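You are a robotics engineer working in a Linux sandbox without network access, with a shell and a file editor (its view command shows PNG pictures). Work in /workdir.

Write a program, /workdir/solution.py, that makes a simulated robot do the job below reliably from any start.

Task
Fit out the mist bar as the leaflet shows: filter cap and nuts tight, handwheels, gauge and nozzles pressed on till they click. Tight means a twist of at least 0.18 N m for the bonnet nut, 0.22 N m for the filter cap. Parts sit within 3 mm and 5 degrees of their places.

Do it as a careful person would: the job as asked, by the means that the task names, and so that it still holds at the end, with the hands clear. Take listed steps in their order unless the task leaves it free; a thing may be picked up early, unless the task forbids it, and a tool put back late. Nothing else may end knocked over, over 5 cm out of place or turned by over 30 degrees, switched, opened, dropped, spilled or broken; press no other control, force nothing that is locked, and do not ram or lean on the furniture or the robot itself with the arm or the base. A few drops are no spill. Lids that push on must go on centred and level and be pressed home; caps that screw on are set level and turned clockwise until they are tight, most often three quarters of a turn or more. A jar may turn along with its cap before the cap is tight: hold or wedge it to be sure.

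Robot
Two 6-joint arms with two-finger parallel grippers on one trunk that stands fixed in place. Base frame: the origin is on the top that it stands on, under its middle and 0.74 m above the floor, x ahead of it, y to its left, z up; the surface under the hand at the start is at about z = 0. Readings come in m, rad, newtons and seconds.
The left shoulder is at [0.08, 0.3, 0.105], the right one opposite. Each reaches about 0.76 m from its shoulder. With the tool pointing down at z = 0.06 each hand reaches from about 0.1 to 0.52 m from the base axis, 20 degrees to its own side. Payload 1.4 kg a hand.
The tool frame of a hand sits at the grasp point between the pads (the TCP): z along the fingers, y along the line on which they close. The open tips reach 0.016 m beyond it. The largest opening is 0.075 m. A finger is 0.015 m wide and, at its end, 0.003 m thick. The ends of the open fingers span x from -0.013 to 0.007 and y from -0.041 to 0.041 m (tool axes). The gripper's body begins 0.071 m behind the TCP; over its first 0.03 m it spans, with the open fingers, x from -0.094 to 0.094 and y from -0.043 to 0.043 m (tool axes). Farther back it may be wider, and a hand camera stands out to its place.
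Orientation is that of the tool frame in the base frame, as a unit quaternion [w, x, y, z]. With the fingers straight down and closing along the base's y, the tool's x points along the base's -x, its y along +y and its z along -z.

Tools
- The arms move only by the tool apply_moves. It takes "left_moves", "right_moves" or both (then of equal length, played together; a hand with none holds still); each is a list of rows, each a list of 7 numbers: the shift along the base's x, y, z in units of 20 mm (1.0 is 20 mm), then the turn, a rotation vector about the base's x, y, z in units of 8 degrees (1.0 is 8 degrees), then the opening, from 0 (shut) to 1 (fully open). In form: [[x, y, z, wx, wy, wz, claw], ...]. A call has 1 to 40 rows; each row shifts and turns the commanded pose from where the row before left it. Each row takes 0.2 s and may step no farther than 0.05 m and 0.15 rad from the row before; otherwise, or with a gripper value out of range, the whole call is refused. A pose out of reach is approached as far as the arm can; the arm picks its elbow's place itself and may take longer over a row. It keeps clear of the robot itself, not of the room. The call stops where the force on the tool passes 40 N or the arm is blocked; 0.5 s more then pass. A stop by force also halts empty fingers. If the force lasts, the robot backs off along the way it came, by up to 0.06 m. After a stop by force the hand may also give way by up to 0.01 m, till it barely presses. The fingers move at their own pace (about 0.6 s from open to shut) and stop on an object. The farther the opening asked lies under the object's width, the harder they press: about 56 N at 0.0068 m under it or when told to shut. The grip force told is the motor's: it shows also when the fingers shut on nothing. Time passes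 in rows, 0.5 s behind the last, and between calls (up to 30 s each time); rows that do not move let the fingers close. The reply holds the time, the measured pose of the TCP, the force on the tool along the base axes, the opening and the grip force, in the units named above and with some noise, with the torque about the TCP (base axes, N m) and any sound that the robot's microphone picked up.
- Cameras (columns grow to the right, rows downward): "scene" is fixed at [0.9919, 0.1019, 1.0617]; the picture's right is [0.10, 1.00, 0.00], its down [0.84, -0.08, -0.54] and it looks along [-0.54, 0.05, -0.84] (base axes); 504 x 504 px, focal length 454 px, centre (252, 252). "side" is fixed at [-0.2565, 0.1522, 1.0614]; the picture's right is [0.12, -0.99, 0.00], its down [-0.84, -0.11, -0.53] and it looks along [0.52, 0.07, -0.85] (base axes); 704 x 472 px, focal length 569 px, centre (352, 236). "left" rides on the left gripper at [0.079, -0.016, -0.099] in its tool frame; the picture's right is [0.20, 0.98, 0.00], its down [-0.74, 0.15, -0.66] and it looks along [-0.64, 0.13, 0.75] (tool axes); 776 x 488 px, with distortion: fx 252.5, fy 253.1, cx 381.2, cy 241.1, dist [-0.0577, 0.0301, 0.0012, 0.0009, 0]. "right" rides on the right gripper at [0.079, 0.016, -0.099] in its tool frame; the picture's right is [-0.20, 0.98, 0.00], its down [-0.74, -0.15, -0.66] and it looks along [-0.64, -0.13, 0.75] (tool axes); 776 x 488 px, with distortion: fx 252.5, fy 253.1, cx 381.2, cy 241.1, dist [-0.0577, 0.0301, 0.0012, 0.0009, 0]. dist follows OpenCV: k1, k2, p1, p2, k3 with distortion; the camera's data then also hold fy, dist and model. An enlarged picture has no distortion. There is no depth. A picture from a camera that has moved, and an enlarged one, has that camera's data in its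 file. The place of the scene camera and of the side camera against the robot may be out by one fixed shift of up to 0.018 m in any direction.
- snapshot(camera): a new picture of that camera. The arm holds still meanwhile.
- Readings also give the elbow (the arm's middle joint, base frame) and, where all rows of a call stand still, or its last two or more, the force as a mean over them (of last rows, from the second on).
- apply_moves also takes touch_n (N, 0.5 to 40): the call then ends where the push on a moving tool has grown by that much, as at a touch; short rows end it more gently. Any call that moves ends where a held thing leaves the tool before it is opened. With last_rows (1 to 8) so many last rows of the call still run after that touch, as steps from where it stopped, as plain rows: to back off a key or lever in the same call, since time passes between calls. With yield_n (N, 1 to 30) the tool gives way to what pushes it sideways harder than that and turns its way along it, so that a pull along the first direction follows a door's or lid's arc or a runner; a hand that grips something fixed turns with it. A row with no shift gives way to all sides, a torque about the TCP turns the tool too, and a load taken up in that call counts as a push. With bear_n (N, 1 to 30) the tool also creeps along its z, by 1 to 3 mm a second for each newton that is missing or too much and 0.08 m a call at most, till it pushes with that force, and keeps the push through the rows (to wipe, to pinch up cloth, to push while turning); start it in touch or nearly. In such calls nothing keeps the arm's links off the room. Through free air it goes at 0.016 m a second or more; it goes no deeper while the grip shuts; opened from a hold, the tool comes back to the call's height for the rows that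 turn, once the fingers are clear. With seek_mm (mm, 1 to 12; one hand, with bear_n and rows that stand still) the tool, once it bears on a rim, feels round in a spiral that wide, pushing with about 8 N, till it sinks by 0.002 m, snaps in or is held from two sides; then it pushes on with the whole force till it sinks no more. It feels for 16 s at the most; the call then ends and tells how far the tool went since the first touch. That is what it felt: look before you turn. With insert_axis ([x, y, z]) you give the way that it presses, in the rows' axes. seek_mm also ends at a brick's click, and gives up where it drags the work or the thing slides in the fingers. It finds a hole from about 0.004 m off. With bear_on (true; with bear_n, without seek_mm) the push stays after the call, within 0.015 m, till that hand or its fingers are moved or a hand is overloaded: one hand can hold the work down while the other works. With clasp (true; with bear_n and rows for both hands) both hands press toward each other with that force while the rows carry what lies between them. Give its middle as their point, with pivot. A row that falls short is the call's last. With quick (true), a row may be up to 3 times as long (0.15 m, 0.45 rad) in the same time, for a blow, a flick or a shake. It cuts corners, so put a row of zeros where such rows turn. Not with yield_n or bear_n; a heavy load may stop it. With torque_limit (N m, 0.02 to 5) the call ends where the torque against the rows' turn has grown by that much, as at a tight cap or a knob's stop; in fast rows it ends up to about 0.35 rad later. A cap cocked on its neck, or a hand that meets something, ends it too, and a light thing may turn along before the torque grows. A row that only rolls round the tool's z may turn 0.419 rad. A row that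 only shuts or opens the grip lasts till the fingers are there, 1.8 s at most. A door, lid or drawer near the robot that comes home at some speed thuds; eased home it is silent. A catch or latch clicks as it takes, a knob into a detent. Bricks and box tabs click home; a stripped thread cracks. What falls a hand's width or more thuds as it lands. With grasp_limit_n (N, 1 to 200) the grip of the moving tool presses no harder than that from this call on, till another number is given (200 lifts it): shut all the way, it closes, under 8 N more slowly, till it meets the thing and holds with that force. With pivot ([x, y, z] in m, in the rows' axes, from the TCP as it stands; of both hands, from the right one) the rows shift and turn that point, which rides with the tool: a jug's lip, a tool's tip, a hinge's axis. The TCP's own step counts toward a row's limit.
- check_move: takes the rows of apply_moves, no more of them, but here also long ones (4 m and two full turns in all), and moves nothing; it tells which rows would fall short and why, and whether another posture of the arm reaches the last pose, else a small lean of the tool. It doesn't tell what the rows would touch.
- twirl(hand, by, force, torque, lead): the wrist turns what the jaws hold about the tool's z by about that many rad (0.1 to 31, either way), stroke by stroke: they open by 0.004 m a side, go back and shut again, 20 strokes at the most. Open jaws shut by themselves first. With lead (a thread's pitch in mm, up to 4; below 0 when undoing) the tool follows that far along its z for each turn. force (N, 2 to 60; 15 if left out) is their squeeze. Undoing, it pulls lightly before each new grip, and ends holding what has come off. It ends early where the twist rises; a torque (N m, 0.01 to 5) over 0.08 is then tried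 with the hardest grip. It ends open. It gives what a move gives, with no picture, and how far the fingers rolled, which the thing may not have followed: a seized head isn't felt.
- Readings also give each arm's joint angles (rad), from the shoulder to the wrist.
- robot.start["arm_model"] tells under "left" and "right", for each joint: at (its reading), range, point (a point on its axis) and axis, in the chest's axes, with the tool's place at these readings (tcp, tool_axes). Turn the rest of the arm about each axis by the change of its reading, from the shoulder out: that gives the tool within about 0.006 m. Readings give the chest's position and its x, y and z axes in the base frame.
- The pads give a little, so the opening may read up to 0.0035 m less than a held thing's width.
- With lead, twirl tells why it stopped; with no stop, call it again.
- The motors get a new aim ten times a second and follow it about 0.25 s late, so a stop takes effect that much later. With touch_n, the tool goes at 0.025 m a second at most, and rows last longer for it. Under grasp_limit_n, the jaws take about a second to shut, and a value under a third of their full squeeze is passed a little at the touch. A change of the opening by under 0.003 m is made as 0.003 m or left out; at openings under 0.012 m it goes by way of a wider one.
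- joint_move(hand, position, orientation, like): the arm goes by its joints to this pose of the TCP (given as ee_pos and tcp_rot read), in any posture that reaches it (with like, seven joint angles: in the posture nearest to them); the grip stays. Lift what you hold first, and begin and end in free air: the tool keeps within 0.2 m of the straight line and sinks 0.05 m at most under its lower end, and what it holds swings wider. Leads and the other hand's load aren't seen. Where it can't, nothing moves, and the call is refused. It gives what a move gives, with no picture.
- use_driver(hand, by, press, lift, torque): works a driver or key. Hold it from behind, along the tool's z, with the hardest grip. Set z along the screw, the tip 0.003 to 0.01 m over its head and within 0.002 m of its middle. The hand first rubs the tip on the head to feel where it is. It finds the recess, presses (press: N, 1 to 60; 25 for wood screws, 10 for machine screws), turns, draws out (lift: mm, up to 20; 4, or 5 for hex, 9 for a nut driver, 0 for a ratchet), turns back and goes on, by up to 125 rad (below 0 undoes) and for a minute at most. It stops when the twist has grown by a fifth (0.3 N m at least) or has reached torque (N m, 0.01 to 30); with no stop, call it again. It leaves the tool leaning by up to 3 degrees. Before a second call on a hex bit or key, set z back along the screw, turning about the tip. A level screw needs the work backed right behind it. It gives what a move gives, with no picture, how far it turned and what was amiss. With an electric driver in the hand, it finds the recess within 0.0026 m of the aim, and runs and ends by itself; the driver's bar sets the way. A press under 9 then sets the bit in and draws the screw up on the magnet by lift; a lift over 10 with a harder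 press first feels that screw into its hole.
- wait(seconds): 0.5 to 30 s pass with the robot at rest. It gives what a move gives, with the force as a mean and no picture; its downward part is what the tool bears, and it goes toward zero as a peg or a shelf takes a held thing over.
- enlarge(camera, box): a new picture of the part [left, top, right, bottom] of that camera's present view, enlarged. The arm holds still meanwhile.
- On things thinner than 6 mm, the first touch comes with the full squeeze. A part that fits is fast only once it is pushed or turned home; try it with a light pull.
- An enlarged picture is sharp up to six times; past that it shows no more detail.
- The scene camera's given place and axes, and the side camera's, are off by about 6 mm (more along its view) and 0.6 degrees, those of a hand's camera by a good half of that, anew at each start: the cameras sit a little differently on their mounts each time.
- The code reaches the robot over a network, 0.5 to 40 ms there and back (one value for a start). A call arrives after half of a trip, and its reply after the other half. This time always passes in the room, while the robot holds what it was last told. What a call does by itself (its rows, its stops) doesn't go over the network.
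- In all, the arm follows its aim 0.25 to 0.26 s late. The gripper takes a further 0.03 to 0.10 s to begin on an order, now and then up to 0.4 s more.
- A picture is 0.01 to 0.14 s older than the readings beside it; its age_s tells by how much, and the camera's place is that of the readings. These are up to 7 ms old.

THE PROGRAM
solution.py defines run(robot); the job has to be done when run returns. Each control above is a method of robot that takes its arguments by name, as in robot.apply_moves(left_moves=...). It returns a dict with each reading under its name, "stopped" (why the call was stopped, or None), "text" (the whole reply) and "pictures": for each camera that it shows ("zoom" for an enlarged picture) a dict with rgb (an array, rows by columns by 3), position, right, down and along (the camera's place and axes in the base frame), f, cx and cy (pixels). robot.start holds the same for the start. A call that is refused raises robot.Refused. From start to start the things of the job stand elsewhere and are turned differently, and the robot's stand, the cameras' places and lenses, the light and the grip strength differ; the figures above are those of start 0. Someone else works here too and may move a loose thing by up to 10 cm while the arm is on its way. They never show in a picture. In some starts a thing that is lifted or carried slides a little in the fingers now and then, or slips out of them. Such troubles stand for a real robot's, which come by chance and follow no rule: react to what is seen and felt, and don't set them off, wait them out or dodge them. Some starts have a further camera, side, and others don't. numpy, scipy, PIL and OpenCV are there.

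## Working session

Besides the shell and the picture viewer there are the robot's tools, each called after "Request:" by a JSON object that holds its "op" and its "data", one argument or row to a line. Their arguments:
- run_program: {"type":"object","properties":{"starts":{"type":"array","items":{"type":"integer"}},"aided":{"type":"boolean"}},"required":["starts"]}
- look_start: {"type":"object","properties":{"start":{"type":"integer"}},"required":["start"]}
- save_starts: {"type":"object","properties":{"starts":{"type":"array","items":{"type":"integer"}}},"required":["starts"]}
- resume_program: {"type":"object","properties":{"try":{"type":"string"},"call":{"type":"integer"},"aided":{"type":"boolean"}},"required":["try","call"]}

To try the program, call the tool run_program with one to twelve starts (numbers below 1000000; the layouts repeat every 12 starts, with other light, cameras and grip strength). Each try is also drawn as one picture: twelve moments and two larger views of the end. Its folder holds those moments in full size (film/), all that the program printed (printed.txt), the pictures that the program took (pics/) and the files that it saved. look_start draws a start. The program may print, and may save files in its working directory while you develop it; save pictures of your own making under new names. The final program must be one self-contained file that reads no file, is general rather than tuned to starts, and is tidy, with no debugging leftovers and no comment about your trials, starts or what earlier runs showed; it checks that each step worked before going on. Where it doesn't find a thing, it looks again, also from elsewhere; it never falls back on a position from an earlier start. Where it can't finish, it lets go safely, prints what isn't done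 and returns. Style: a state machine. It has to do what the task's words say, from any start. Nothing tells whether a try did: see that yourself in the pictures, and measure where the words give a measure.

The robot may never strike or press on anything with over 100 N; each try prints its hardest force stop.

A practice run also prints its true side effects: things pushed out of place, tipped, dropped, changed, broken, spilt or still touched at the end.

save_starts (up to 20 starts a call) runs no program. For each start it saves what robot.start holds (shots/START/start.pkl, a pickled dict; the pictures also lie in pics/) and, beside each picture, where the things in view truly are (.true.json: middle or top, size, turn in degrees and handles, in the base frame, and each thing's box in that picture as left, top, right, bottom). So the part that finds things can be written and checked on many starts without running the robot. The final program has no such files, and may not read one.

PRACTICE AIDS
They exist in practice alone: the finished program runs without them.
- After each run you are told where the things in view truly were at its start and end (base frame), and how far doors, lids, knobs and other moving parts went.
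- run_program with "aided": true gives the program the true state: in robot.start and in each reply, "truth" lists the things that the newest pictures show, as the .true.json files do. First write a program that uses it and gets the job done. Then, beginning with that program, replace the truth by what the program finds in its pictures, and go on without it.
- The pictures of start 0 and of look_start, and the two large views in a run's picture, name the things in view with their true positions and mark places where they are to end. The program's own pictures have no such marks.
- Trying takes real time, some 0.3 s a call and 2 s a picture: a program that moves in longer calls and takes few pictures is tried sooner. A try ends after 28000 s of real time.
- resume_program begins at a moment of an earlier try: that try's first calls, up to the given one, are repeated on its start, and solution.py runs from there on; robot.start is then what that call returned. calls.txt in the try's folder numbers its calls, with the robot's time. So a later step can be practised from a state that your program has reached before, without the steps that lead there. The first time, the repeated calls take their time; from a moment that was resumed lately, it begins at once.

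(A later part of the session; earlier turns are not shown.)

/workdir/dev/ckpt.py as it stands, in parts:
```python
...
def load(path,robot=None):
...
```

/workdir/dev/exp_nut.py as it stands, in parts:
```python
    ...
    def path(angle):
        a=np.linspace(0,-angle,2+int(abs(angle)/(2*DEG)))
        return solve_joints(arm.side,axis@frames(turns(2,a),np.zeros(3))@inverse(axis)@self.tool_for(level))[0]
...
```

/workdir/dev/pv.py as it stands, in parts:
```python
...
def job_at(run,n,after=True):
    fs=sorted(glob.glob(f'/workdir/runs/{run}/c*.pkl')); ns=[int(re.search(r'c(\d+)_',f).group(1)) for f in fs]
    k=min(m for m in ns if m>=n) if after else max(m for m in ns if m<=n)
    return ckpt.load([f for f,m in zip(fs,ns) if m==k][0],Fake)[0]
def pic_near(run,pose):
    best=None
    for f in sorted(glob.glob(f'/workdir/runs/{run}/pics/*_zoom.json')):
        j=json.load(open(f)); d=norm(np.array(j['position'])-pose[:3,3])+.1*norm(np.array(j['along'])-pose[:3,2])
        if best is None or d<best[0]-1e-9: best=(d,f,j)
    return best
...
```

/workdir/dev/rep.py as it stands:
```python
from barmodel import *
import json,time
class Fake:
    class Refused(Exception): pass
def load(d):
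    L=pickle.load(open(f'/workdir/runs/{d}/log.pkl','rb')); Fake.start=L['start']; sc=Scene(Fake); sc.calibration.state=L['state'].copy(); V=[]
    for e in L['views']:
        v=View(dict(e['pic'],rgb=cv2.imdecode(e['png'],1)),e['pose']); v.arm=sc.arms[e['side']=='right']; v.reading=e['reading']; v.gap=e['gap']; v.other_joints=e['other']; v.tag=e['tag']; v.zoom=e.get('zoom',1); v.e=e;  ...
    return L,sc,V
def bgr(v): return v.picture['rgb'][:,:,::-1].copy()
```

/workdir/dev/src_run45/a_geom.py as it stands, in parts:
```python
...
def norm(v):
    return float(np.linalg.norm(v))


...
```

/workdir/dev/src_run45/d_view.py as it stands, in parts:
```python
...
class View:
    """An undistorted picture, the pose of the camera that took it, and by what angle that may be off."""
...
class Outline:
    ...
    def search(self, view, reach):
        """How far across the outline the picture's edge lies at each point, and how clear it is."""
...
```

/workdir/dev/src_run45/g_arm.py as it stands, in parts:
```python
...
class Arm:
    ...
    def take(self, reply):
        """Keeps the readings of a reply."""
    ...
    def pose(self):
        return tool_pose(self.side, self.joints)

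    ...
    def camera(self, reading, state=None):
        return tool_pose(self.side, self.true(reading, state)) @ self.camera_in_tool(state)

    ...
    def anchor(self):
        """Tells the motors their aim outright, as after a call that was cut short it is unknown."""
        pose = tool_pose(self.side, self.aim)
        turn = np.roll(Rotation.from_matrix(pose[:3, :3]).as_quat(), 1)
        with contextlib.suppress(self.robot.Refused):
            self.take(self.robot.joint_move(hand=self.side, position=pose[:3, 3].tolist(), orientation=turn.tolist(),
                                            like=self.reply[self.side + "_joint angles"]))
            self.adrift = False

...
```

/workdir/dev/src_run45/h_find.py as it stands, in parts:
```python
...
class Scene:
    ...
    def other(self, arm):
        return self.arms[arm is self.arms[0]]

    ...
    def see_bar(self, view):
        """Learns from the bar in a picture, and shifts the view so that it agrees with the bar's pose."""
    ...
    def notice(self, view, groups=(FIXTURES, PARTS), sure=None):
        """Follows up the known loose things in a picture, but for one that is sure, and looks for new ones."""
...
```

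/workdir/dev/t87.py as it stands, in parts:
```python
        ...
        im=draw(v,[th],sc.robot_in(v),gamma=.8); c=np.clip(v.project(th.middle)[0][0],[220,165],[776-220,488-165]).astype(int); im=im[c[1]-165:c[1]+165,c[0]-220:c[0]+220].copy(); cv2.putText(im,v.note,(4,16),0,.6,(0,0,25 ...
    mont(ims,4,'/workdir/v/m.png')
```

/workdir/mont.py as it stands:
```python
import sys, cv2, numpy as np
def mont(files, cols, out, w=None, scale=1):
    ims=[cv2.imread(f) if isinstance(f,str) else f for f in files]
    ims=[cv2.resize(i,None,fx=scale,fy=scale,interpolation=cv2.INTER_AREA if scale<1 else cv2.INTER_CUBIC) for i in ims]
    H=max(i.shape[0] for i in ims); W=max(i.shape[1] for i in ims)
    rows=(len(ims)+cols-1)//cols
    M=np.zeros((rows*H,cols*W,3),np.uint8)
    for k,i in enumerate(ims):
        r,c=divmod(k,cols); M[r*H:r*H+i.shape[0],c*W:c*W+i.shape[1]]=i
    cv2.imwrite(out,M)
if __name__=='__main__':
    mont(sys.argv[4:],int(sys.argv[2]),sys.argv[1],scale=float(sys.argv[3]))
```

```bash
cd /workdir; diff dev/src_run41/l_job.py src/l_job.py | head -80; diff dev/src_run41/f_room.py src/f_room.py; grep -a -c "" runs/045_start42/log.txt; dev/lg.sh 045 42 0 70 | grep -a -v "short\|again" | head -30; cat src/k_survey.py | grep -v "^$"
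```

```text
57c57
<         self.move = plan_move(scene, self.seat, self.chance)
---
>         self.move = plan_move(scene, self.seat, self.chance) or plan_clearing(scene, self.seat.kind, self.chance)
149c149
<             self.tool, off = arm.unswung(wanted, (0, 0, 0.009)), norm((wanted - arm.pose)[:2, 3])
---
>             self.tool, off = arm.unswung(wanted, (0, 0, 0.009)), norm((arm.raised(wanted, RISE) - arm.pose)[:2, 3])
173,178c173,184
<         arm, goal = self.move.arm, carry(self.tool, TIP)
<         above, near = arm.raised(self.tool, 0.8 * RISE), arm.raised(self.tool, arm.doubt_in_height(self.tool))
<         arm.follow((arm.line_to(above), 0.012), (arm.line_to(near, above), 0.008))
<         note('near', (carry(arm.pose, TIP) - goal) * 1e3, 'for', (near - self.tool)[2, 3] * 1e3)  #D
<         arm.nudge(TIP, goal, 1.2 * MM)
<         arm.dip(TIP, carry(arm.pose, TIP)[2] - goal[2] + 1.5 * MM * self.move.thing.lying)
---
>         move = self.move
>         arm, lying = move.arm, move.thing.lying
>         goal = carry(self.tool, TIP) - 1.5 * MM * UP * (lying or move.pick.grasps.endwise)
>         if arm.solve(self.tool)[0][2] < STRETCHED and not lying:
>             there = arm.creep(TIP, goal)
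>         else:
>             above, near = arm.raised(self.tool, 0.8 * RISE), arm.raised(self.tool, arm.doubt_in_height(self.tool))
>             arm.follow((arm.line_to(above), 0.012), (arm.line_to(near, above), 0.008))
>             note('near', (carry(arm.pose, TIP) - goal) * 1e3, 'for', (near - self.tool)[2, 3] * 1e3)  #D
>             arm.nudge(TIP, goal, 1.2 * MM)
>             arm.dip(TIP, carry(arm.pose, TIP)[2] - goal[2])
>             there = carry(arm.pose, TIP)[2] < carry(self.tool, TIP)[2] + 7.5 * MM
180c186,187
<         return self.grasp if carry(arm.pose, TIP)[2] - goal[2] < 7.5 * MM else self.missed
---
>         shot(self.scene.look(arm, move.thing.middle, 0.05, slip=self.slip), 'down', [move.thing]) if move.pick.grasps.endwise else 0  #D
>         return self.grasp if there else self.missed
214c221,222
<         thing.in_tool = frame(turn_onto(planned[:3, 2], unit(seen[:3, 2] * [1, 0, 1])) @ planned[:3, :3], place) @ frame(None, -pinch)
---
>         swing = turn_onto(unit(planned[:3, 2] * [1, 0, 1]), unit(seen[:3, 2] * [1, 0, 1]))
>         thing.in_tool = frame(swing @ planned[:3, :3], place) @ frame(None, -pinch)
353a362
>         on_neck = thing.kind is RING and self.move.seat and norm(self.foot()[:2]) < 0.02
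355c364
<         return self.loosen
---
>         return self.inspect_ring if on_neck else self.loosen
1535
42 bar views ['r', 'r', 'r', 'r', 'r', 'r', 'r', 'l', 'l', 'l', 'l', 'l'] of 14
# ---------------------------------------------------------------- looking round
MARKS = np.array([(x, y, 40) for x, y in VALVES_AT + [FILTER_AT, GAUGE_AT] + [at for at, _ in NOZZLES_AT]]) * MM
class Survey:
    """Looks round: finds the bar, calibrates the arms on it and finds the loose things."""
    def __init__(self, scene):
        self.scene, self.chance = scene, np.random.default_rng(1)
    def find_bar(self):
        scene = self.scene
        for swing in (0, 0.5, -0.5, 1.0, -1.0):
            for arm in scene.arms:
                arm.follow((PARKED + [swing, 0, 0, 0, 0, 0], FAST), rest=3)
            if scene.spot_bar([scene.look(arm) for arm in scene.arms]):
                return True
        return False
    def bar_outlooks(self, room, count, near):
        """Postures that show the bar, from near or from wherever, and differ from one another as much as can be."""
        marks, joints = carry(self.scene.bar, MARKS), room.outlooks(self.chance, 2500)
        views = [room.camera_view(q) for q in joints]
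        worth = np.array([(past_fingers(view, marks) * sight_of(view, marks) ** (1 if near else 0.15)).sum() for view in views])
        joints = joints[np.argsort(-worth)[:max(count, min((8 if near else 60) * count, (worth > 0.6 * worth.max()).sum()))]]
        chosen = [joints[0]]
        while len(chosen) < min(count, len(joints)):
            apart = np.linalg.norm((joints[:, None] - chosen) * [1, 1, 1, 1.5, 1.5, 0.7], axis=-1).min(1)
            chosen.append(joints[np.argmax(apart)])
        ordered = [chosen.pop(0)]
        while chosen:
            ordered.append(chosen.pop(np.argmin([norm(q - ordered[-1]) for q in chosen])))
        return ordered
    def look_at_bar(self, arm):
        """A picture of the bar, enlarged if that is far."""
        return self.scene.look(arm, carry(self.scene.bar, MARKS), 0.06)
    def calibrate(self):
        """Learns each arm's errors from its fingers and from views of the bar."""
        scene, finger_views, bar_views = self.scene, [], []
        arms = sorted(scene.arms, key=lambda arm: norm(shoulder(arm.side) - scene.bar[:3, 3]))
        for arm in arms:
            for joints in self.bar_outlooks(Room(scene, arm), 7, arm is arms[0]):
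                if Room(scene, arm).travel(joints, rest=4):
                    bar_views.append(self.look_at_bar(arm))
                    if sum(view.arm is arm for view in finger_views) < 3:
                        finger_views.append(scene.look(arm, carry(arm.pose, [(0, -0.04, 0.01), (0, 0.04, 0.01), (0, 0, -0.04)]), 0.015))
                        scene.see_fingers(finger_views[-1])
                    scene.see_bar(bar_views[-1])
            Room(scene, arm).travel(PARKED)
        scene.calibration.loosen()
        for view in finger_views:
            scene.see_fingers(view)
        sound = [view.arm for view in bar_views if scene.see_bar(view)]
        note('bar views', [arm.side[0] for arm in sound], 'of', len(bar_views))  #D
        for groups in ((FIXTURES,), (FIXTURES, PARTS)):
            for view in bar_views:
                scene.see_bar(view)
                scene.notice(view, groups)
        return sound.count(arms[0]) >= 3
    def complete(self):
        """Tells whether all things are known, with those that are fitted."""
        scene = self.scene
        known = [thing.kind for thing in scene.loose if thing.sightings] + [thing.kind for thing in scene.fitted]
        return all(known.count(kind) >= kind.count for kind in FIXTURES + PARTS)
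    def wanted(self):
        """The places of the table, and how much each is still worth a look."""
        cells = carry(self.scene.bar, CELLS)
        out = np.min([np.linalg.norm(cells - shoulder(side), axis=1) for side in SIDES], 0)
        return cells, self.scene.unseen * (out < 0.86)
    def glance(self, arm):
        """Takes in what a hand sees from where it is: the whole picture, then enlarged what that shows poorly."""
        scene = self.scene
        first = wide = scene.look(arm)
        marks = carry(scene.bar, MARKS)
        if past_fingers(wide, marks).mean() > 0.5 and norm(marks.mean(0) - wide.pose[:3, 3]) > 0.45:
            first = self.look_at_bar(arm)
        scene.see_bar(first)
        wide.pose, wide.waver = first.pose, first.waver
        scene.notice(wide)
        cells, _ = self.wanted()
        pixels = wide.project(cells)[0] / [wide.width, wide.height]
        for _ in range(3):
            worth = self.wanted()[1] * wide.open_cells * (sight_of(wide, cells, 2.6) - sight_of(wide, cells))
            index = np.flatnonzero(worth > 0.02)
            gains = (np.abs(pixels[index, None] - pixels[index]).max(-1) < 0.16) @ worth[index]
            if not len(index) or gains.max() < 10:
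                break
            view = scene.look(arm, cells[index[np.argmax(gains)]], closest=2.6)
            view.pose, view.waver = first.pose, first.waver
            scene.notice(view)
    def look_further(self, places=None):
        """Looks at some places, or else at what hasn't been seen well. Tells whether there was a way to do so."""
        scene, options = self.scene, []
        cells, worth = self.wanted() if places is None else (places, np.ones(len(places)))
        for arm in scene.arms:
            room = Room(scene, arm)
            for joints in room.outlooks(self.chance) if not arm.held else ():
                view = room.camera_view(joints)
                options.append(((past_fingers(view, cells) * sight_of(view, cells)) @ worth / (4 + np.abs(joints - arm.joints).max()), arm, joints))
        for _, arm, joints in sorted(options, key=lambda option: -option[0])[:12]:
            if Room(scene, arm).travel(joints, rest=3):
                self.glance(arm)
                for place in () if places is None else places:
                    view = scene.look(arm, place, 0.1)
                    scene.see_bar(view)
                    scene.notice(view)
                return True
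        return False
```

```bash
cd /workdir; ls runs/045_start42 | grep -v "^[cs][0-9]" ; cat dev/drive.py; cat dev/lib.py; cat dev/spy.py; cat dev/batch_stub.py; cat dev/t23.py | head -30
```

```text
calls.txt
film
film.png
log.pkl
log.txt
pics
printed.txt
solution.py
"""Practice driver: checkpoints and logs around the state machine."""
import lib,ckpt,time,traceback,os,glob
from lib import *
from spy import Spy,keep_view
def drive(robot,resume=None,stop=None,setup=None,views=False):
    R=Spy(robot); DBG.spy=R; DBG.log=open('log.txt','w'); t0=time.time(); store=[]; crashes=0
    if resume:
        job,name,R.n=ckpt.load(resume,R)
        for a in job.scene.arms:
            if a.side+'_ee_pos' in robot.start: a.take(robot.start)
    else: job,name=Job(R),'look_round'
    if views:
        look=lib.Scene.look
        def look2(s,arm,points=None,*a,**k):
            v=look(s,arm,points,*a,**k); keep_view(v,'full' if points is None else 'zoom',store,s); store[-1]['n']=R.n; return v
        lib.Scene.look=look2
    if setup: name=setup(job) or name
    state=getattr(job,name)
    try:
        while state:
            name=state.__name__; ckpt.save((job,name,R.n),f'c{R.n:04d}_{name}.pkl'); note('>',name)
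            if stop and stop(job,name): break
            try: state=state()
            except robot.Refused as e:
                note('REFUSED',str(e)[:300],traceback.format_exc()[-700:]); state=job.choose if job.may('refusal',4) else None
            except (KeyError,AttributeError,TypeError,ValueError,IndexError,NameError,AssertionError,ZeroDivisionError,np.linalg.LinAlgError):
                note('CRASH',traceback.format_exc()); print('CRASH',traceback.format_exc()[-300:]); crashes+=1
                state=job.choose if crashes<4 else None
    except Exception:
        note(traceback.format_exc()); print(traceback.format_exc()[-600:])
    finally:
        note('real',round(time.time()-t0),'robot',round(R.spent),'cpu',round(time.process_time()))
        pickle.dump(dict(views=store,log=R.log,start=robot.start,state=job.scene.calibration.state),open('log.pkl','wb'))
import glob,sys,pickle,os
os.environ['OMP_NUM_THREADS']=os.environ['OPENBLAS_NUM_THREADS']='1'
sys.path[:0]=['/workdir/dev','/workdir']
class DBG: log=None; spy=None; shots=[]; n=0
def note(*a):
    if DBG.log:
        f=lambda x: np.array2string(np.round(x,1),separator=' ',max_line_width=200).replace('  ',' ').replace('  ',' ').replace('[ ','[') if isinstance(x,np.ndarray) else f'{x:.3g}' if isinstance(x,float) else str(x)
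        DBG.log.write(f'{DBG.spy.n} t{DBG.spy.t:.0f} '+' '.join(map(f,a))+'\n'); DBG.log.flush()
def shot(view,tag,bodies=(),others=()):
    if DBG.log:
        im=view.picture['rgb'][:,:,::-1].copy()
        for b in bodies:
            for p in Outline(view,b,list(others),7.0).pixels: cv2.circle(im,tuple(int(v) for v in p*8),9,(255,0,255),-1,cv2.LINE_AA,3)
        cv2.putText(im,f'{DBG.spy.n} {tag}',(5,22),0,.8,(0,0,255),2); cv2.imwrite(f's{DBG.spy.n:04d}_{tag}.jpg',im)
for _f in sorted(glob.glob('/workdir/src/*.py')): exec(compile(open(_f).read(),_f,'exec'))
cv2.setNumThreads(1)
np.set_printoptions(precision=4,suppress=True,linewidth=170)
def truth_of(job):
    """true place of the listed thing of the moved kind that is nearest to the seat: in the bar frame against the seat's xy"""
    T=DBG.spy and getattr(DBG.spy,'truth',None); m=job.move
    if not T or not m.seat: return ''
    if isinstance(T,dict): T=T.get('things',[])
    key=m.thing.kind.name.split()[-1]; c=[t for t in T if key in t['name'] and 'centre' in t]
    if not c: return ''
    at=(job.scene.bar@m.seat.pose)[:3,3]; g=lambda t: np.array(t['centre'])
    t=min(c,key=lambda t:norm(g(t)[:2]-at[:2]))
    if norm(g(t)[:2]-at[:2])>.03: return ''
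    return 'TRUE %s z%s yaw %s tilt %s'%(np.round(((g(t)-at)@job.scene.bar[:3,:3])[:2]*1e3),np.round(np.array(t.get('foot_top_z',[0]))*1e3),t.get('yaw'),t.get('tilt'))
"""Practice-only instrumentation."""
import pickle,time,cv2,numpy as np
class Spy:
    def __init__(s,robot): s.robot=robot; s.start=robot.start; s.Refused=robot.Refused; s.log=[]; s.n=0; s.t=0; s.spent=0; s.last=robot.start
    def __getattr__(s,name):
        def call(**k):
            t=time.time(); r=getattr(s.robot,name)(**k); s.spent+=time.time()-t; s.n+=1; s.t=r.get('time_s',s.t); s.last=r; s.truth=r.get('truth',getattr(s,'truth',None))
            s.log.append(dict(n=s.n,name=name,args=k,r={a:b for a,b in r.items() if a not in('pictures',)}))
            return r
        return call
def keep_view(view,tag,store,scene):
    p={k:v for k,v in view.picture.items() if k!='rgb'}
    store.append(dict(tag=tag,pic=p,png=cv2.imencode('.png',view.picture['rgb'])[1],pose=view.pose.copy(),side=view.arm.side,zoom=view.zoom,reading=view.reading,gap=view.gap,other=view.other_joints,state=scene.calibration.state.copy()))
import sys; sys.path.insert(0,'/workdir/dev')
from drive import *
def run(robot): drive(robot,stop=lambda job,name: DBG.spy.t>4000)
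"""Direct pick->seat feasibility on the saved scenes."""
import os; os.environ['OMP_NUM_THREADS']=os.environ['OPENBLAS_NUM_THREADS']='1'
from rep import *
import ckpt
def scene_of(s):
    sc=ckpt.load(f'/workdir/dev/scene{s}.pkl',Fake); ckpt.upgrade(sc); sc.floor=0; sc.astray=set()
    for a in sc.arms: a.read=PARKED.copy(); a.failures=[]; a.push=np.zeros(6)
    for t in sc.loose: t.solids=t.kind.solids; t.absences=0; t.blur=min(t.blur,.003); t.pose=frame(None,t.middle-t.kind.middle) if t.kind is RING else frame(None,t.middle*[1,1,0]) if t.kind in (NUT,WHEEL,CAP) else t.pose
    for k in FIXTURES+PARTS:
        for t in sorted(sc.all_of(k),key=lambda t:-t.sightings)[k.count:]: sc.loose.remove(t)
    return sc
if __name__=='__main__':
  t0=time.time(); print({k.name:len(grasps_of(k).cost) for k in PARTS},round(time.time()-t0,1))
  for s in map(int,sys.argv[1:]):
    sc=scene_of(s); t0=time.time(); line=[]
    for step in STEPS:
        for seat in step:
            opts=[]
            for arm in sc.arms:
                S=seat_station(Room(sc,arm),seat)
                for t in sc.all_of(seat.kind):
                    if np.isfinite(S.best).any():
                        P=Station(Room(sc,arm,[t]),t.kind,t.pose,.012,wanted=np.isfinite(S.best)); c=P.best+S.best+P.grasps.cost; g=np.argmin(c); opts.append((c[g],arm.side[0],P.grasps.tilt[g]/DEG,t,P.best[g],S.best[g]))
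            if not opts: line.append(seat.kind.name[-6:]+' none'); continue
            c,a,tilt,t,pc,scost=min(opts,key=lambda o:o[0]); line.append(f'{seat.kind.name[-5:]} {a} {tilt:.0f} {pc:.0f}+{scost:.0f}' if np.isfinite(c) else f'{seat.kind.name[-5:]} X{np.round(t.middle[:2],2)}')
            sc.loose.remove(t); sc.fitted.append(Thing(seat.kind,seat.pose))
    print(s,round(time.time()-t0),' | '.join(line))
```

```bash
cd /workdir; cat > dev/tru.py <<'E'
"""tru.py RUN_start key : history of the true places of things whose name has key"""
import pickle,sys,numpy as np
L=pickle.load(open(f'/workdir/runs/{sys.argv[1]}/log.pkl','rb')); last={}
for e in [dict(n=0,r=L['start'])]+L['log']:
    T=e['r'].get('truth') or []
    if isinstance(T,dict): T=T.get('things',[])
    for t in T:
        if sys.argv[2] in t['name'] and 'centre' in t:
            c=np.array(t['centre']); k=t['name']
            if k not in last or np.linalg.norm(c-last[k])>float(sys.argv[3] if len(sys.argv)>3 else .02):
                last[k]=c; print(e['n'],k,np.round(c*1e3),t.get('yaw'),t.get('tilt'))
E
python dev/tru.py 045_start42 nozzle 0.05 | head -30; cat > dev/t113.py <<'E'
from pv import *
job=job_at(sys.argv[1],int(sys.argv[2])); sc=job.scene
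print('bar',sc.bar[:3,3].round(3),round(math.atan2(sc.bar[1,0],sc.bar[0,0])/DEG))
for t in sc.loose: print(t.kind.name,(t.middle*1e3).round(),t.pose[:3,2].round(2),t.sightings,round(t.blur*1e3,1))
E
cd dev; python t113.py 045_start42 1095;  python t113.py 045_start42 60 | grep -i "nozzle\|rack\|leaf"
```

```text
0 blue mist nozzle [ 139. -430.    9.] -106.0 88
0 orange mist nozzle [ 577. -509.    9.] 42.0 87
0 orange mist nozzle [ 463. -364.    9.] -81.0 87
1 orange mist nozzle [ 577. -509.    9.] 42.0 87
1 orange mist nozzle [ 463. -364.    9.] -81.0 87
2 orange mist nozzle [ 577. -509.    9.] 42.0 87
2 orange mist nozzle [ 463. -364.    9.] -81.0 87
3 orange mist nozzle [ 577. -509.    9.] 42.0 87
3 orange mist nozzle [ 463. -364.    9.] -81.0 87
4 orange mist nozzle [ 577. -509.    9.] 42.0 87
4 orange mist nozzle [ 463. -364.    9.] -81.0 87
5 orange mist nozzle [ 577. -509.    9.] 42.0 87
5 orange mist nozzle [ 463. -364.    9.] -81.0 87
6 orange mist nozzle [ 577. -509.    9.] 42.0 87
6 orange mist nozzle [ 463. -364.    9.] -81.0 87
7 orange mist nozzle [ 577. -509.    9.] 42.0 87
7 orange mist nozzle [ 463. -364.    9.] -81.0 87
8 orange mist nozzle [ 577. -509.    9.] 42.0 87
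8 orange mist nozzle [ 463. -364.    9.] -81.0 87
9 orange mist nozzle [ 577. -509.    9.] 42.0 87
9 orange mist nozzle [ 463. -364.    9.] -81.0 87
10 orange mist nozzle [ 577. -509.    9.] 42.0 87
10 orange mist nozzle [ 463. -364.    9.] -81.0 87
11 orange mist nozzle [ 577. -509.    9.] 42.0 87
11 orange mist nozzle [ 463. -364.    9.] -81.0 87
12 orange mist nozzle [ 577. -509.    9.] 42.0 87
12 orange mist nozzle [ 463. -364.    9.] -81.0 87
13 orange mist nozzle [ 577. -509.    9.] 42.0 87
13 orange mist nozzle [ 463. -364.    9.] -81.0 87
14 orange mist nozzle [ 577. -509.    9.] 42.0 87
bar [ 0.35  -0.187  0.   ] -90
leaflet [ 632. -235.  135.] [ 0. -0.  1.] 7 3.1
big rack [ 396. -615.   12.] [ 0. -0.  1.] 6 3.3
orange nozzle [ 571. -508.    9.] [-0.75 -0.66  0.05] 8 2.3
bonnet nut [ 466. -402.    8.] [ 0. -0.  1.] 13 3.4
ring rack [469.  98.  17.] [0. 0. 1.] 5 3.1
orange nozzle [ 464. -362.    9.] [-0.14  0.99  0.05] 5 2.9
leaflet [ 632. -235.  135.] [ 0. -0.  1.] 7 3.1
big rack [ 396. -615.   12.] [ 0. -0.  1.] 6 3.3
orange nozzle [ 575. -505.    9.] [-0.75 -0.66  0.05] 7 3.1
ring rack [469.  98.  17.] [0. 0. 1.] 3 3.1
blue nozzle [ 137. -427.    9.] [ 1.   -0.08  0.04] 1 2.5
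orange nozzle [ 464. -362.    9.] [-0.14  0.99  0.05] 4 2.9Traceback (most recent call last):
  File "/workdir/dev/tru.py", line 11, in <module>
    last[k]=c; print(e['n'],k,np.round(c*1e3),t.get('yaw'),t.get('tilt'))
               ~~~~~^^^^^^^^^^^^^^^^^^^^^^^^^^^^^^^^^^^^^^^^^^^^^^^^^^^^^
BrokenPipeError: [Errno 32] Broken pipe
```

View /workdir/runs/045_start42/film.png

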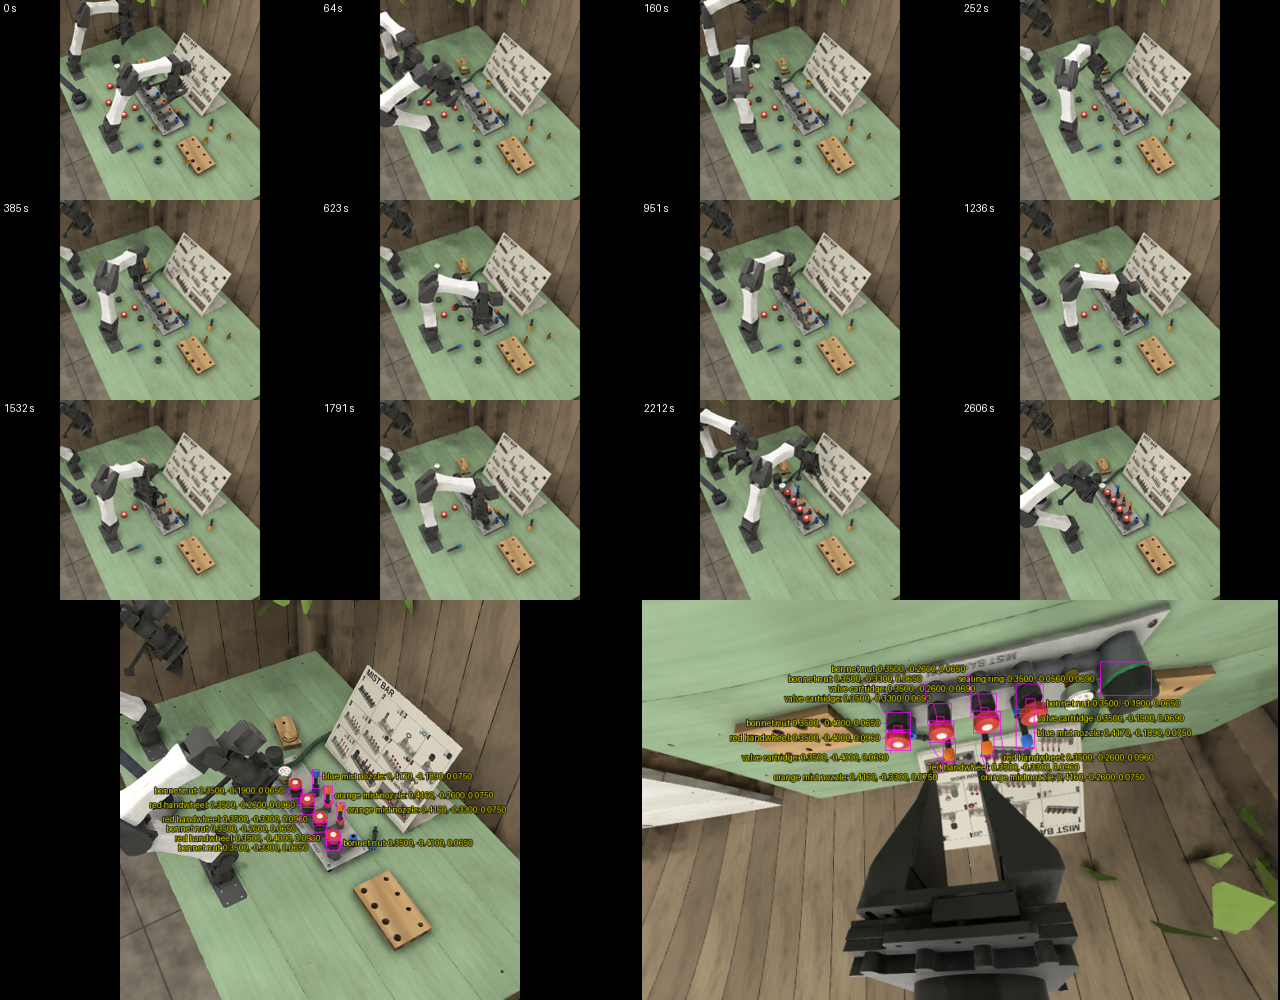

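```bash
cd /workdir; cat > dev/crop.py <<'E'
"""crop.py RUN_start x y z first last [half]: crops about a point (mm) from the run's pictures first..last"""
import sys,glob,json,cv2,numpy as np,re; sys.path.insert(0,'/workdir')
from mont import mont
run=sys.argv[1]; P=np.array(list(map(float,sys.argv[2:5])))/1e3; a,b=int(sys.argv[5]),int(sys.argv[6]); half=float(sys.argv[7])/1e3 if len(sys.argv)>7 else .07
ims=[]
for f in sorted(glob.glob(f'/workdir/runs/{run}/pics/*_zoom.json'),key=lambda f:int(re.search(r'(\d+)_zoom',f).group(1))):
    n=int(re.search(r'(\d+)_zoom',f).group(1))
    if not a<=n<=b: continue
    j=json.load(open(f)); d=P-j['position']; z=d@j['along']
    if z<.03: continue
    u,v=j['cx']+j['f']*(d@j['right'])/z,j['cy']+j['f']*(d@j['down'])/z; r=half*j['f']/z
    im=cv2.imread(f[:-4]+'png')
    if not(0<u<im.shape[1] and 0<v<im.shape[0]): continue
    k=200/(2*r); c=cv2.warpAffine(im,np.array([[k,0,100-k*u],[0,k,100-k*v]]),(200,200),flags=cv2.INTER_CUBIC)
    cv2.putText(c,str(n),(3,14),0,.5,(0,0,255),1); ims.append(c)
print(len(ims)); step=max(1,len(ims)//24+(len(ims)%24>0)); mont(ims[::step],6,'/workdir/v/m.png')
E
ls runs/045_start42/pics | grep -c zoom.png; ls runs/045_start42/pics | tail -3; grep -a -n "enlarge" runs/045_start42/calls.txt | awk -F'[: ]+' '$2>=1095 && $2<=1139' | head -2;  grep -a "enlarge" runs/045_start42/calls.txt | awk '{n++; if ($1+0>=1095 && !d) {print n; d=1} if ($1+0>=1139 && !e) {print n; e=1}}'
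```

```text
202
981_zoom.png
983_zoom.json
983_zoom.png
1095:1095 2192.5 s enlarge
1097:1097 2198.1 s enlarge
142
168
```

```bash
cd /workdir; ls runs/045_start42/pics | grep zoom.png | sed 's/_zoom.png//' | sort -n | tr '\n' ' ' | cut -c1-900; python dev/crop.py 045_start42 466 -402 9 1095 1139 60
```

```text
004 005 007 008 011 012 015 016 018 021 025 028 033 034 037 038 041 042 044 047 050 052 057 059 060 061 064 065 069 071 075 077 080 082 085 087 089 095 105 107 108 111 133 137 139 142 155 159 161 162 164 185 190 195 210 213 214 216 220 221 223 333 338 346 349 350 372 378 389 392 393 415 419 426 429 430 455 460 466 470 476 478 479 502 506 513 516 517 519 608 613 621 623 624 626 714 720 728 731 732 734 819 824 833 836 837 839 926 931 941 943 944 946 965 969 977 980 981 983 1002 1007 1015 1018 1019 1039 1043 1052 1054 1055 1057 1071 1075 1092 1095 1096 1114 1119 1126 1130 1131 1133 1156 1158 1160 1162 1163 1166 1169 1171 1172 1173 1175 1176 1177 1178 1180 1181 1183 1185 1187 1189 1190 1192 1193 1196 1197 1199 1201 1206 1215 1217 1228 1232 1239 1241 1242 1244 1266 1271 1282 1287 1291 1292 1294 1295 1300 1304 1308 1312 1316 1318 1320 1330 1333 1335 1342 1347 1354 1356 1357 1359 1381 
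0Traceback (most recent call last):
  File "/workdir/dev/crop.py", line 16, in <module>
    print(len(ims)); step=max(1,len(ims)//24+(len(ims)%24>0)); mont(ims[::step],6,'/workdir/v/m.png')
                                                               ~~~~^^^^^^^^^^^^^^^^^^^^^^^^^^^^^^^^^^
  File "/workdir/mont.py", line 5, in mont
    H=max(i.shape[0] for i in ims); W=max(i.shape[1] for i in ims)
ValueError: max() iterable argument is empty
```

View /workdir/v/m.png

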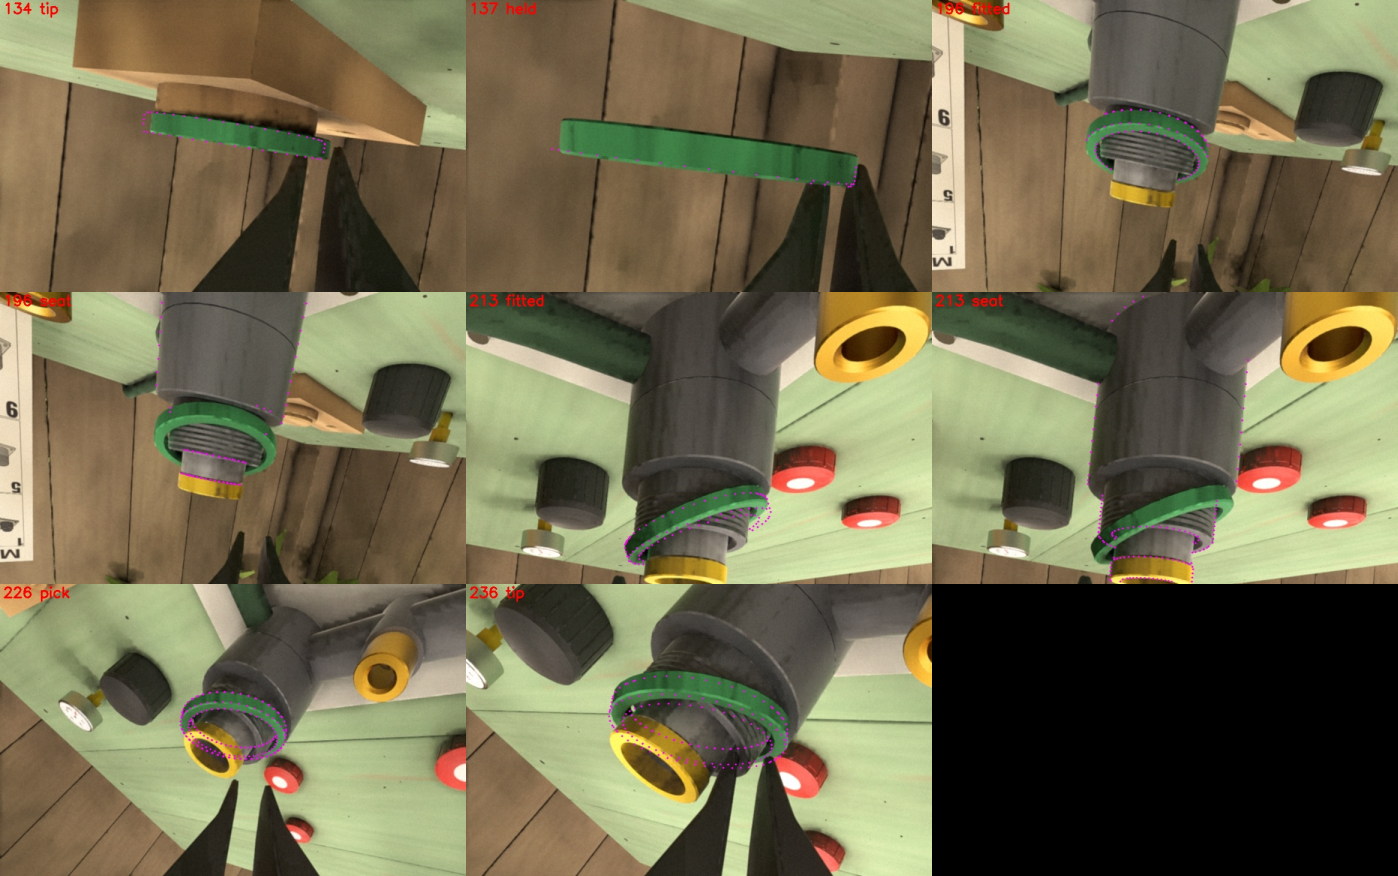

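```bash
cd /workdir; cat runs/045_start42/pics/1114_zoom.json | head -c 500; echo; sed -n 1095,1100p runs/045_start42/calls.txt; python dev/crop.py 045_start42 466 -402 9 0 1400 70
```

```text
{"position": [0.3224, -0.2241, 0.1787], "right": [-0.9579, 0.2865, -0.0176], "down": [0.1434, 0.5307, 0.8353], "along": [0.2487, 0.7977, -0.5495], "f": 687.8, "cx": 382.1, "cy": 421.7, "age_s": 0.055}
1095 2192.5 s enlarge
1096 2198.1 s apply_moves
1097 2198.1 s enlarge
1098 2203.3 s apply_moves
1099 2203.3 s enlarge
1100 2207.2 s apply_moves
72
```

View /workdir/v/m.png

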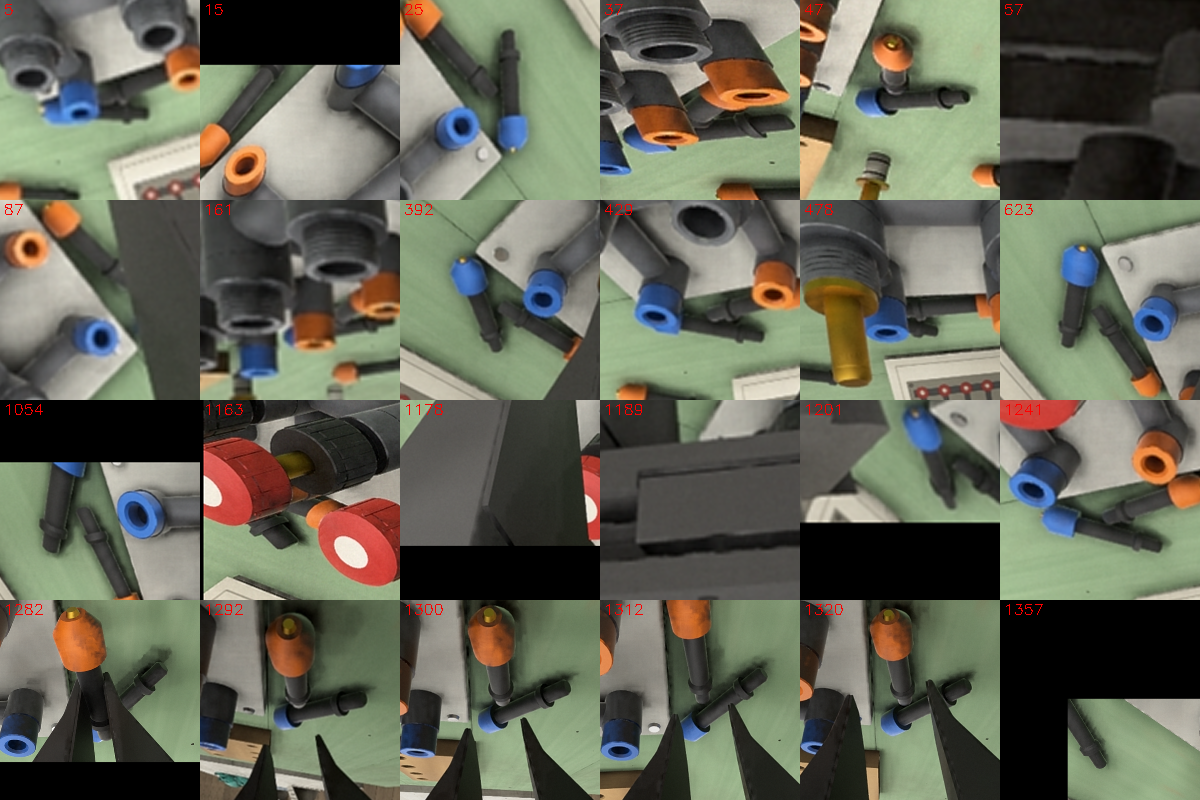

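```bash
cd /workdir; cat >> dev/pv.py <<'E'
def views(run,first,last,job=None):
    """replays the readings from the checkpoint at or before `first`, and yields (call, job, view) for each enlarge up to `last`"""
    fs=sorted(glob.glob(f'/workdir/runs/{run}/c*.pkl')); k,f=max((int(re.search(r'c(\d+)_',f).group(1)),f) for f in fs if int(re.search(r'c(\d+)_',f).group(1))<first or f==fs[0])
    job=job or ckpt.load(f,Fake)[0]; sc=job.scene
    log=pickle.load(open(f'/workdir/runs/{run}/log.pkl','rb'))['log']
    pics=sorted(glob.glob(f'/workdir/runs/{run}/pics/*_zoom.json'),key=lambda f:int(re.search(r'(\d+)_zoom',f).group(1)))
    zooms=[e['n'] for e in log if e['name']=='enlarge']; pics=dict(zip(zooms[::-1],pics[::-1]))
    for e in log:
        if not k<e['n']<=last: continue
        if e['name'] in('apply_moves','joint_move'):
            side=e['args'].get('hand') or ('left' if 'left_moves' in e['args'] else 'right')
            next(a for a in sc.arms if a.side==side).take(e['r'])
        if e['name']=='enlarge' and e['n']>=first:
            arm=next(a for a in sc.arms if a.side==e['args']['camera']); j=json.load(open(pics[e['n']])); j['rgb']=cv2.imread(pics[e['n']][:-4]+'png')[:,:,::-1].copy()
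            v=View(j,arm.camera((arm.read,arm.lag))); box=e['args']['box']
            v.arm,v.reading,v.gap,v.zoom=arm,(arm.read,arm.lag),arm.gap,776/(box[2]-box[0]); v.other_joints=sc.other(arm).joints; v.note=str(e['n'])
            yield e['n'],job,v
E
cat > dev/t114.py <<'E'
"""t114 RUN_start first last key: see_bar + notice on the recorded pictures"""
from pv import *
key=sys.argv[4].split(','); last=None
for n,job,v in views(sys.argv[1],int(sys.argv[2]),int(sys.argv[3])):
    sc=job.scene
    if len(sys.argv)>5: sc.astray|={k for k in PARTS if any(x in k.name for x in key)}
    sc.see_bar(v); sc.notice(v)
    now=[(t.kind.name[:6],(t.middle*1e3).round().astype(int).tolist(),t.sightings,round(t.blur*1e3,1)) for t in sc.loose if any(x in t.kind.name for x in key)]
    if [x[:2] for x in now]!=last: print(n,v.arm.side[0],round(v.zoom,1),now)
    last=[x[:2] for x in now]
E
cd dev; time python t114.py 045_start42 1096 1139 blue,nut
```

```text
1097 l 1.0 [('bonnet', [466, -402, 8], 13, np.float64(3.4))]
1130 r 1.0 [('bonnet', [467, -400, 8], 16, np.float64(2.7))]
real	0m8.787s
user	0m8.394s
sys	0m0.222s
```

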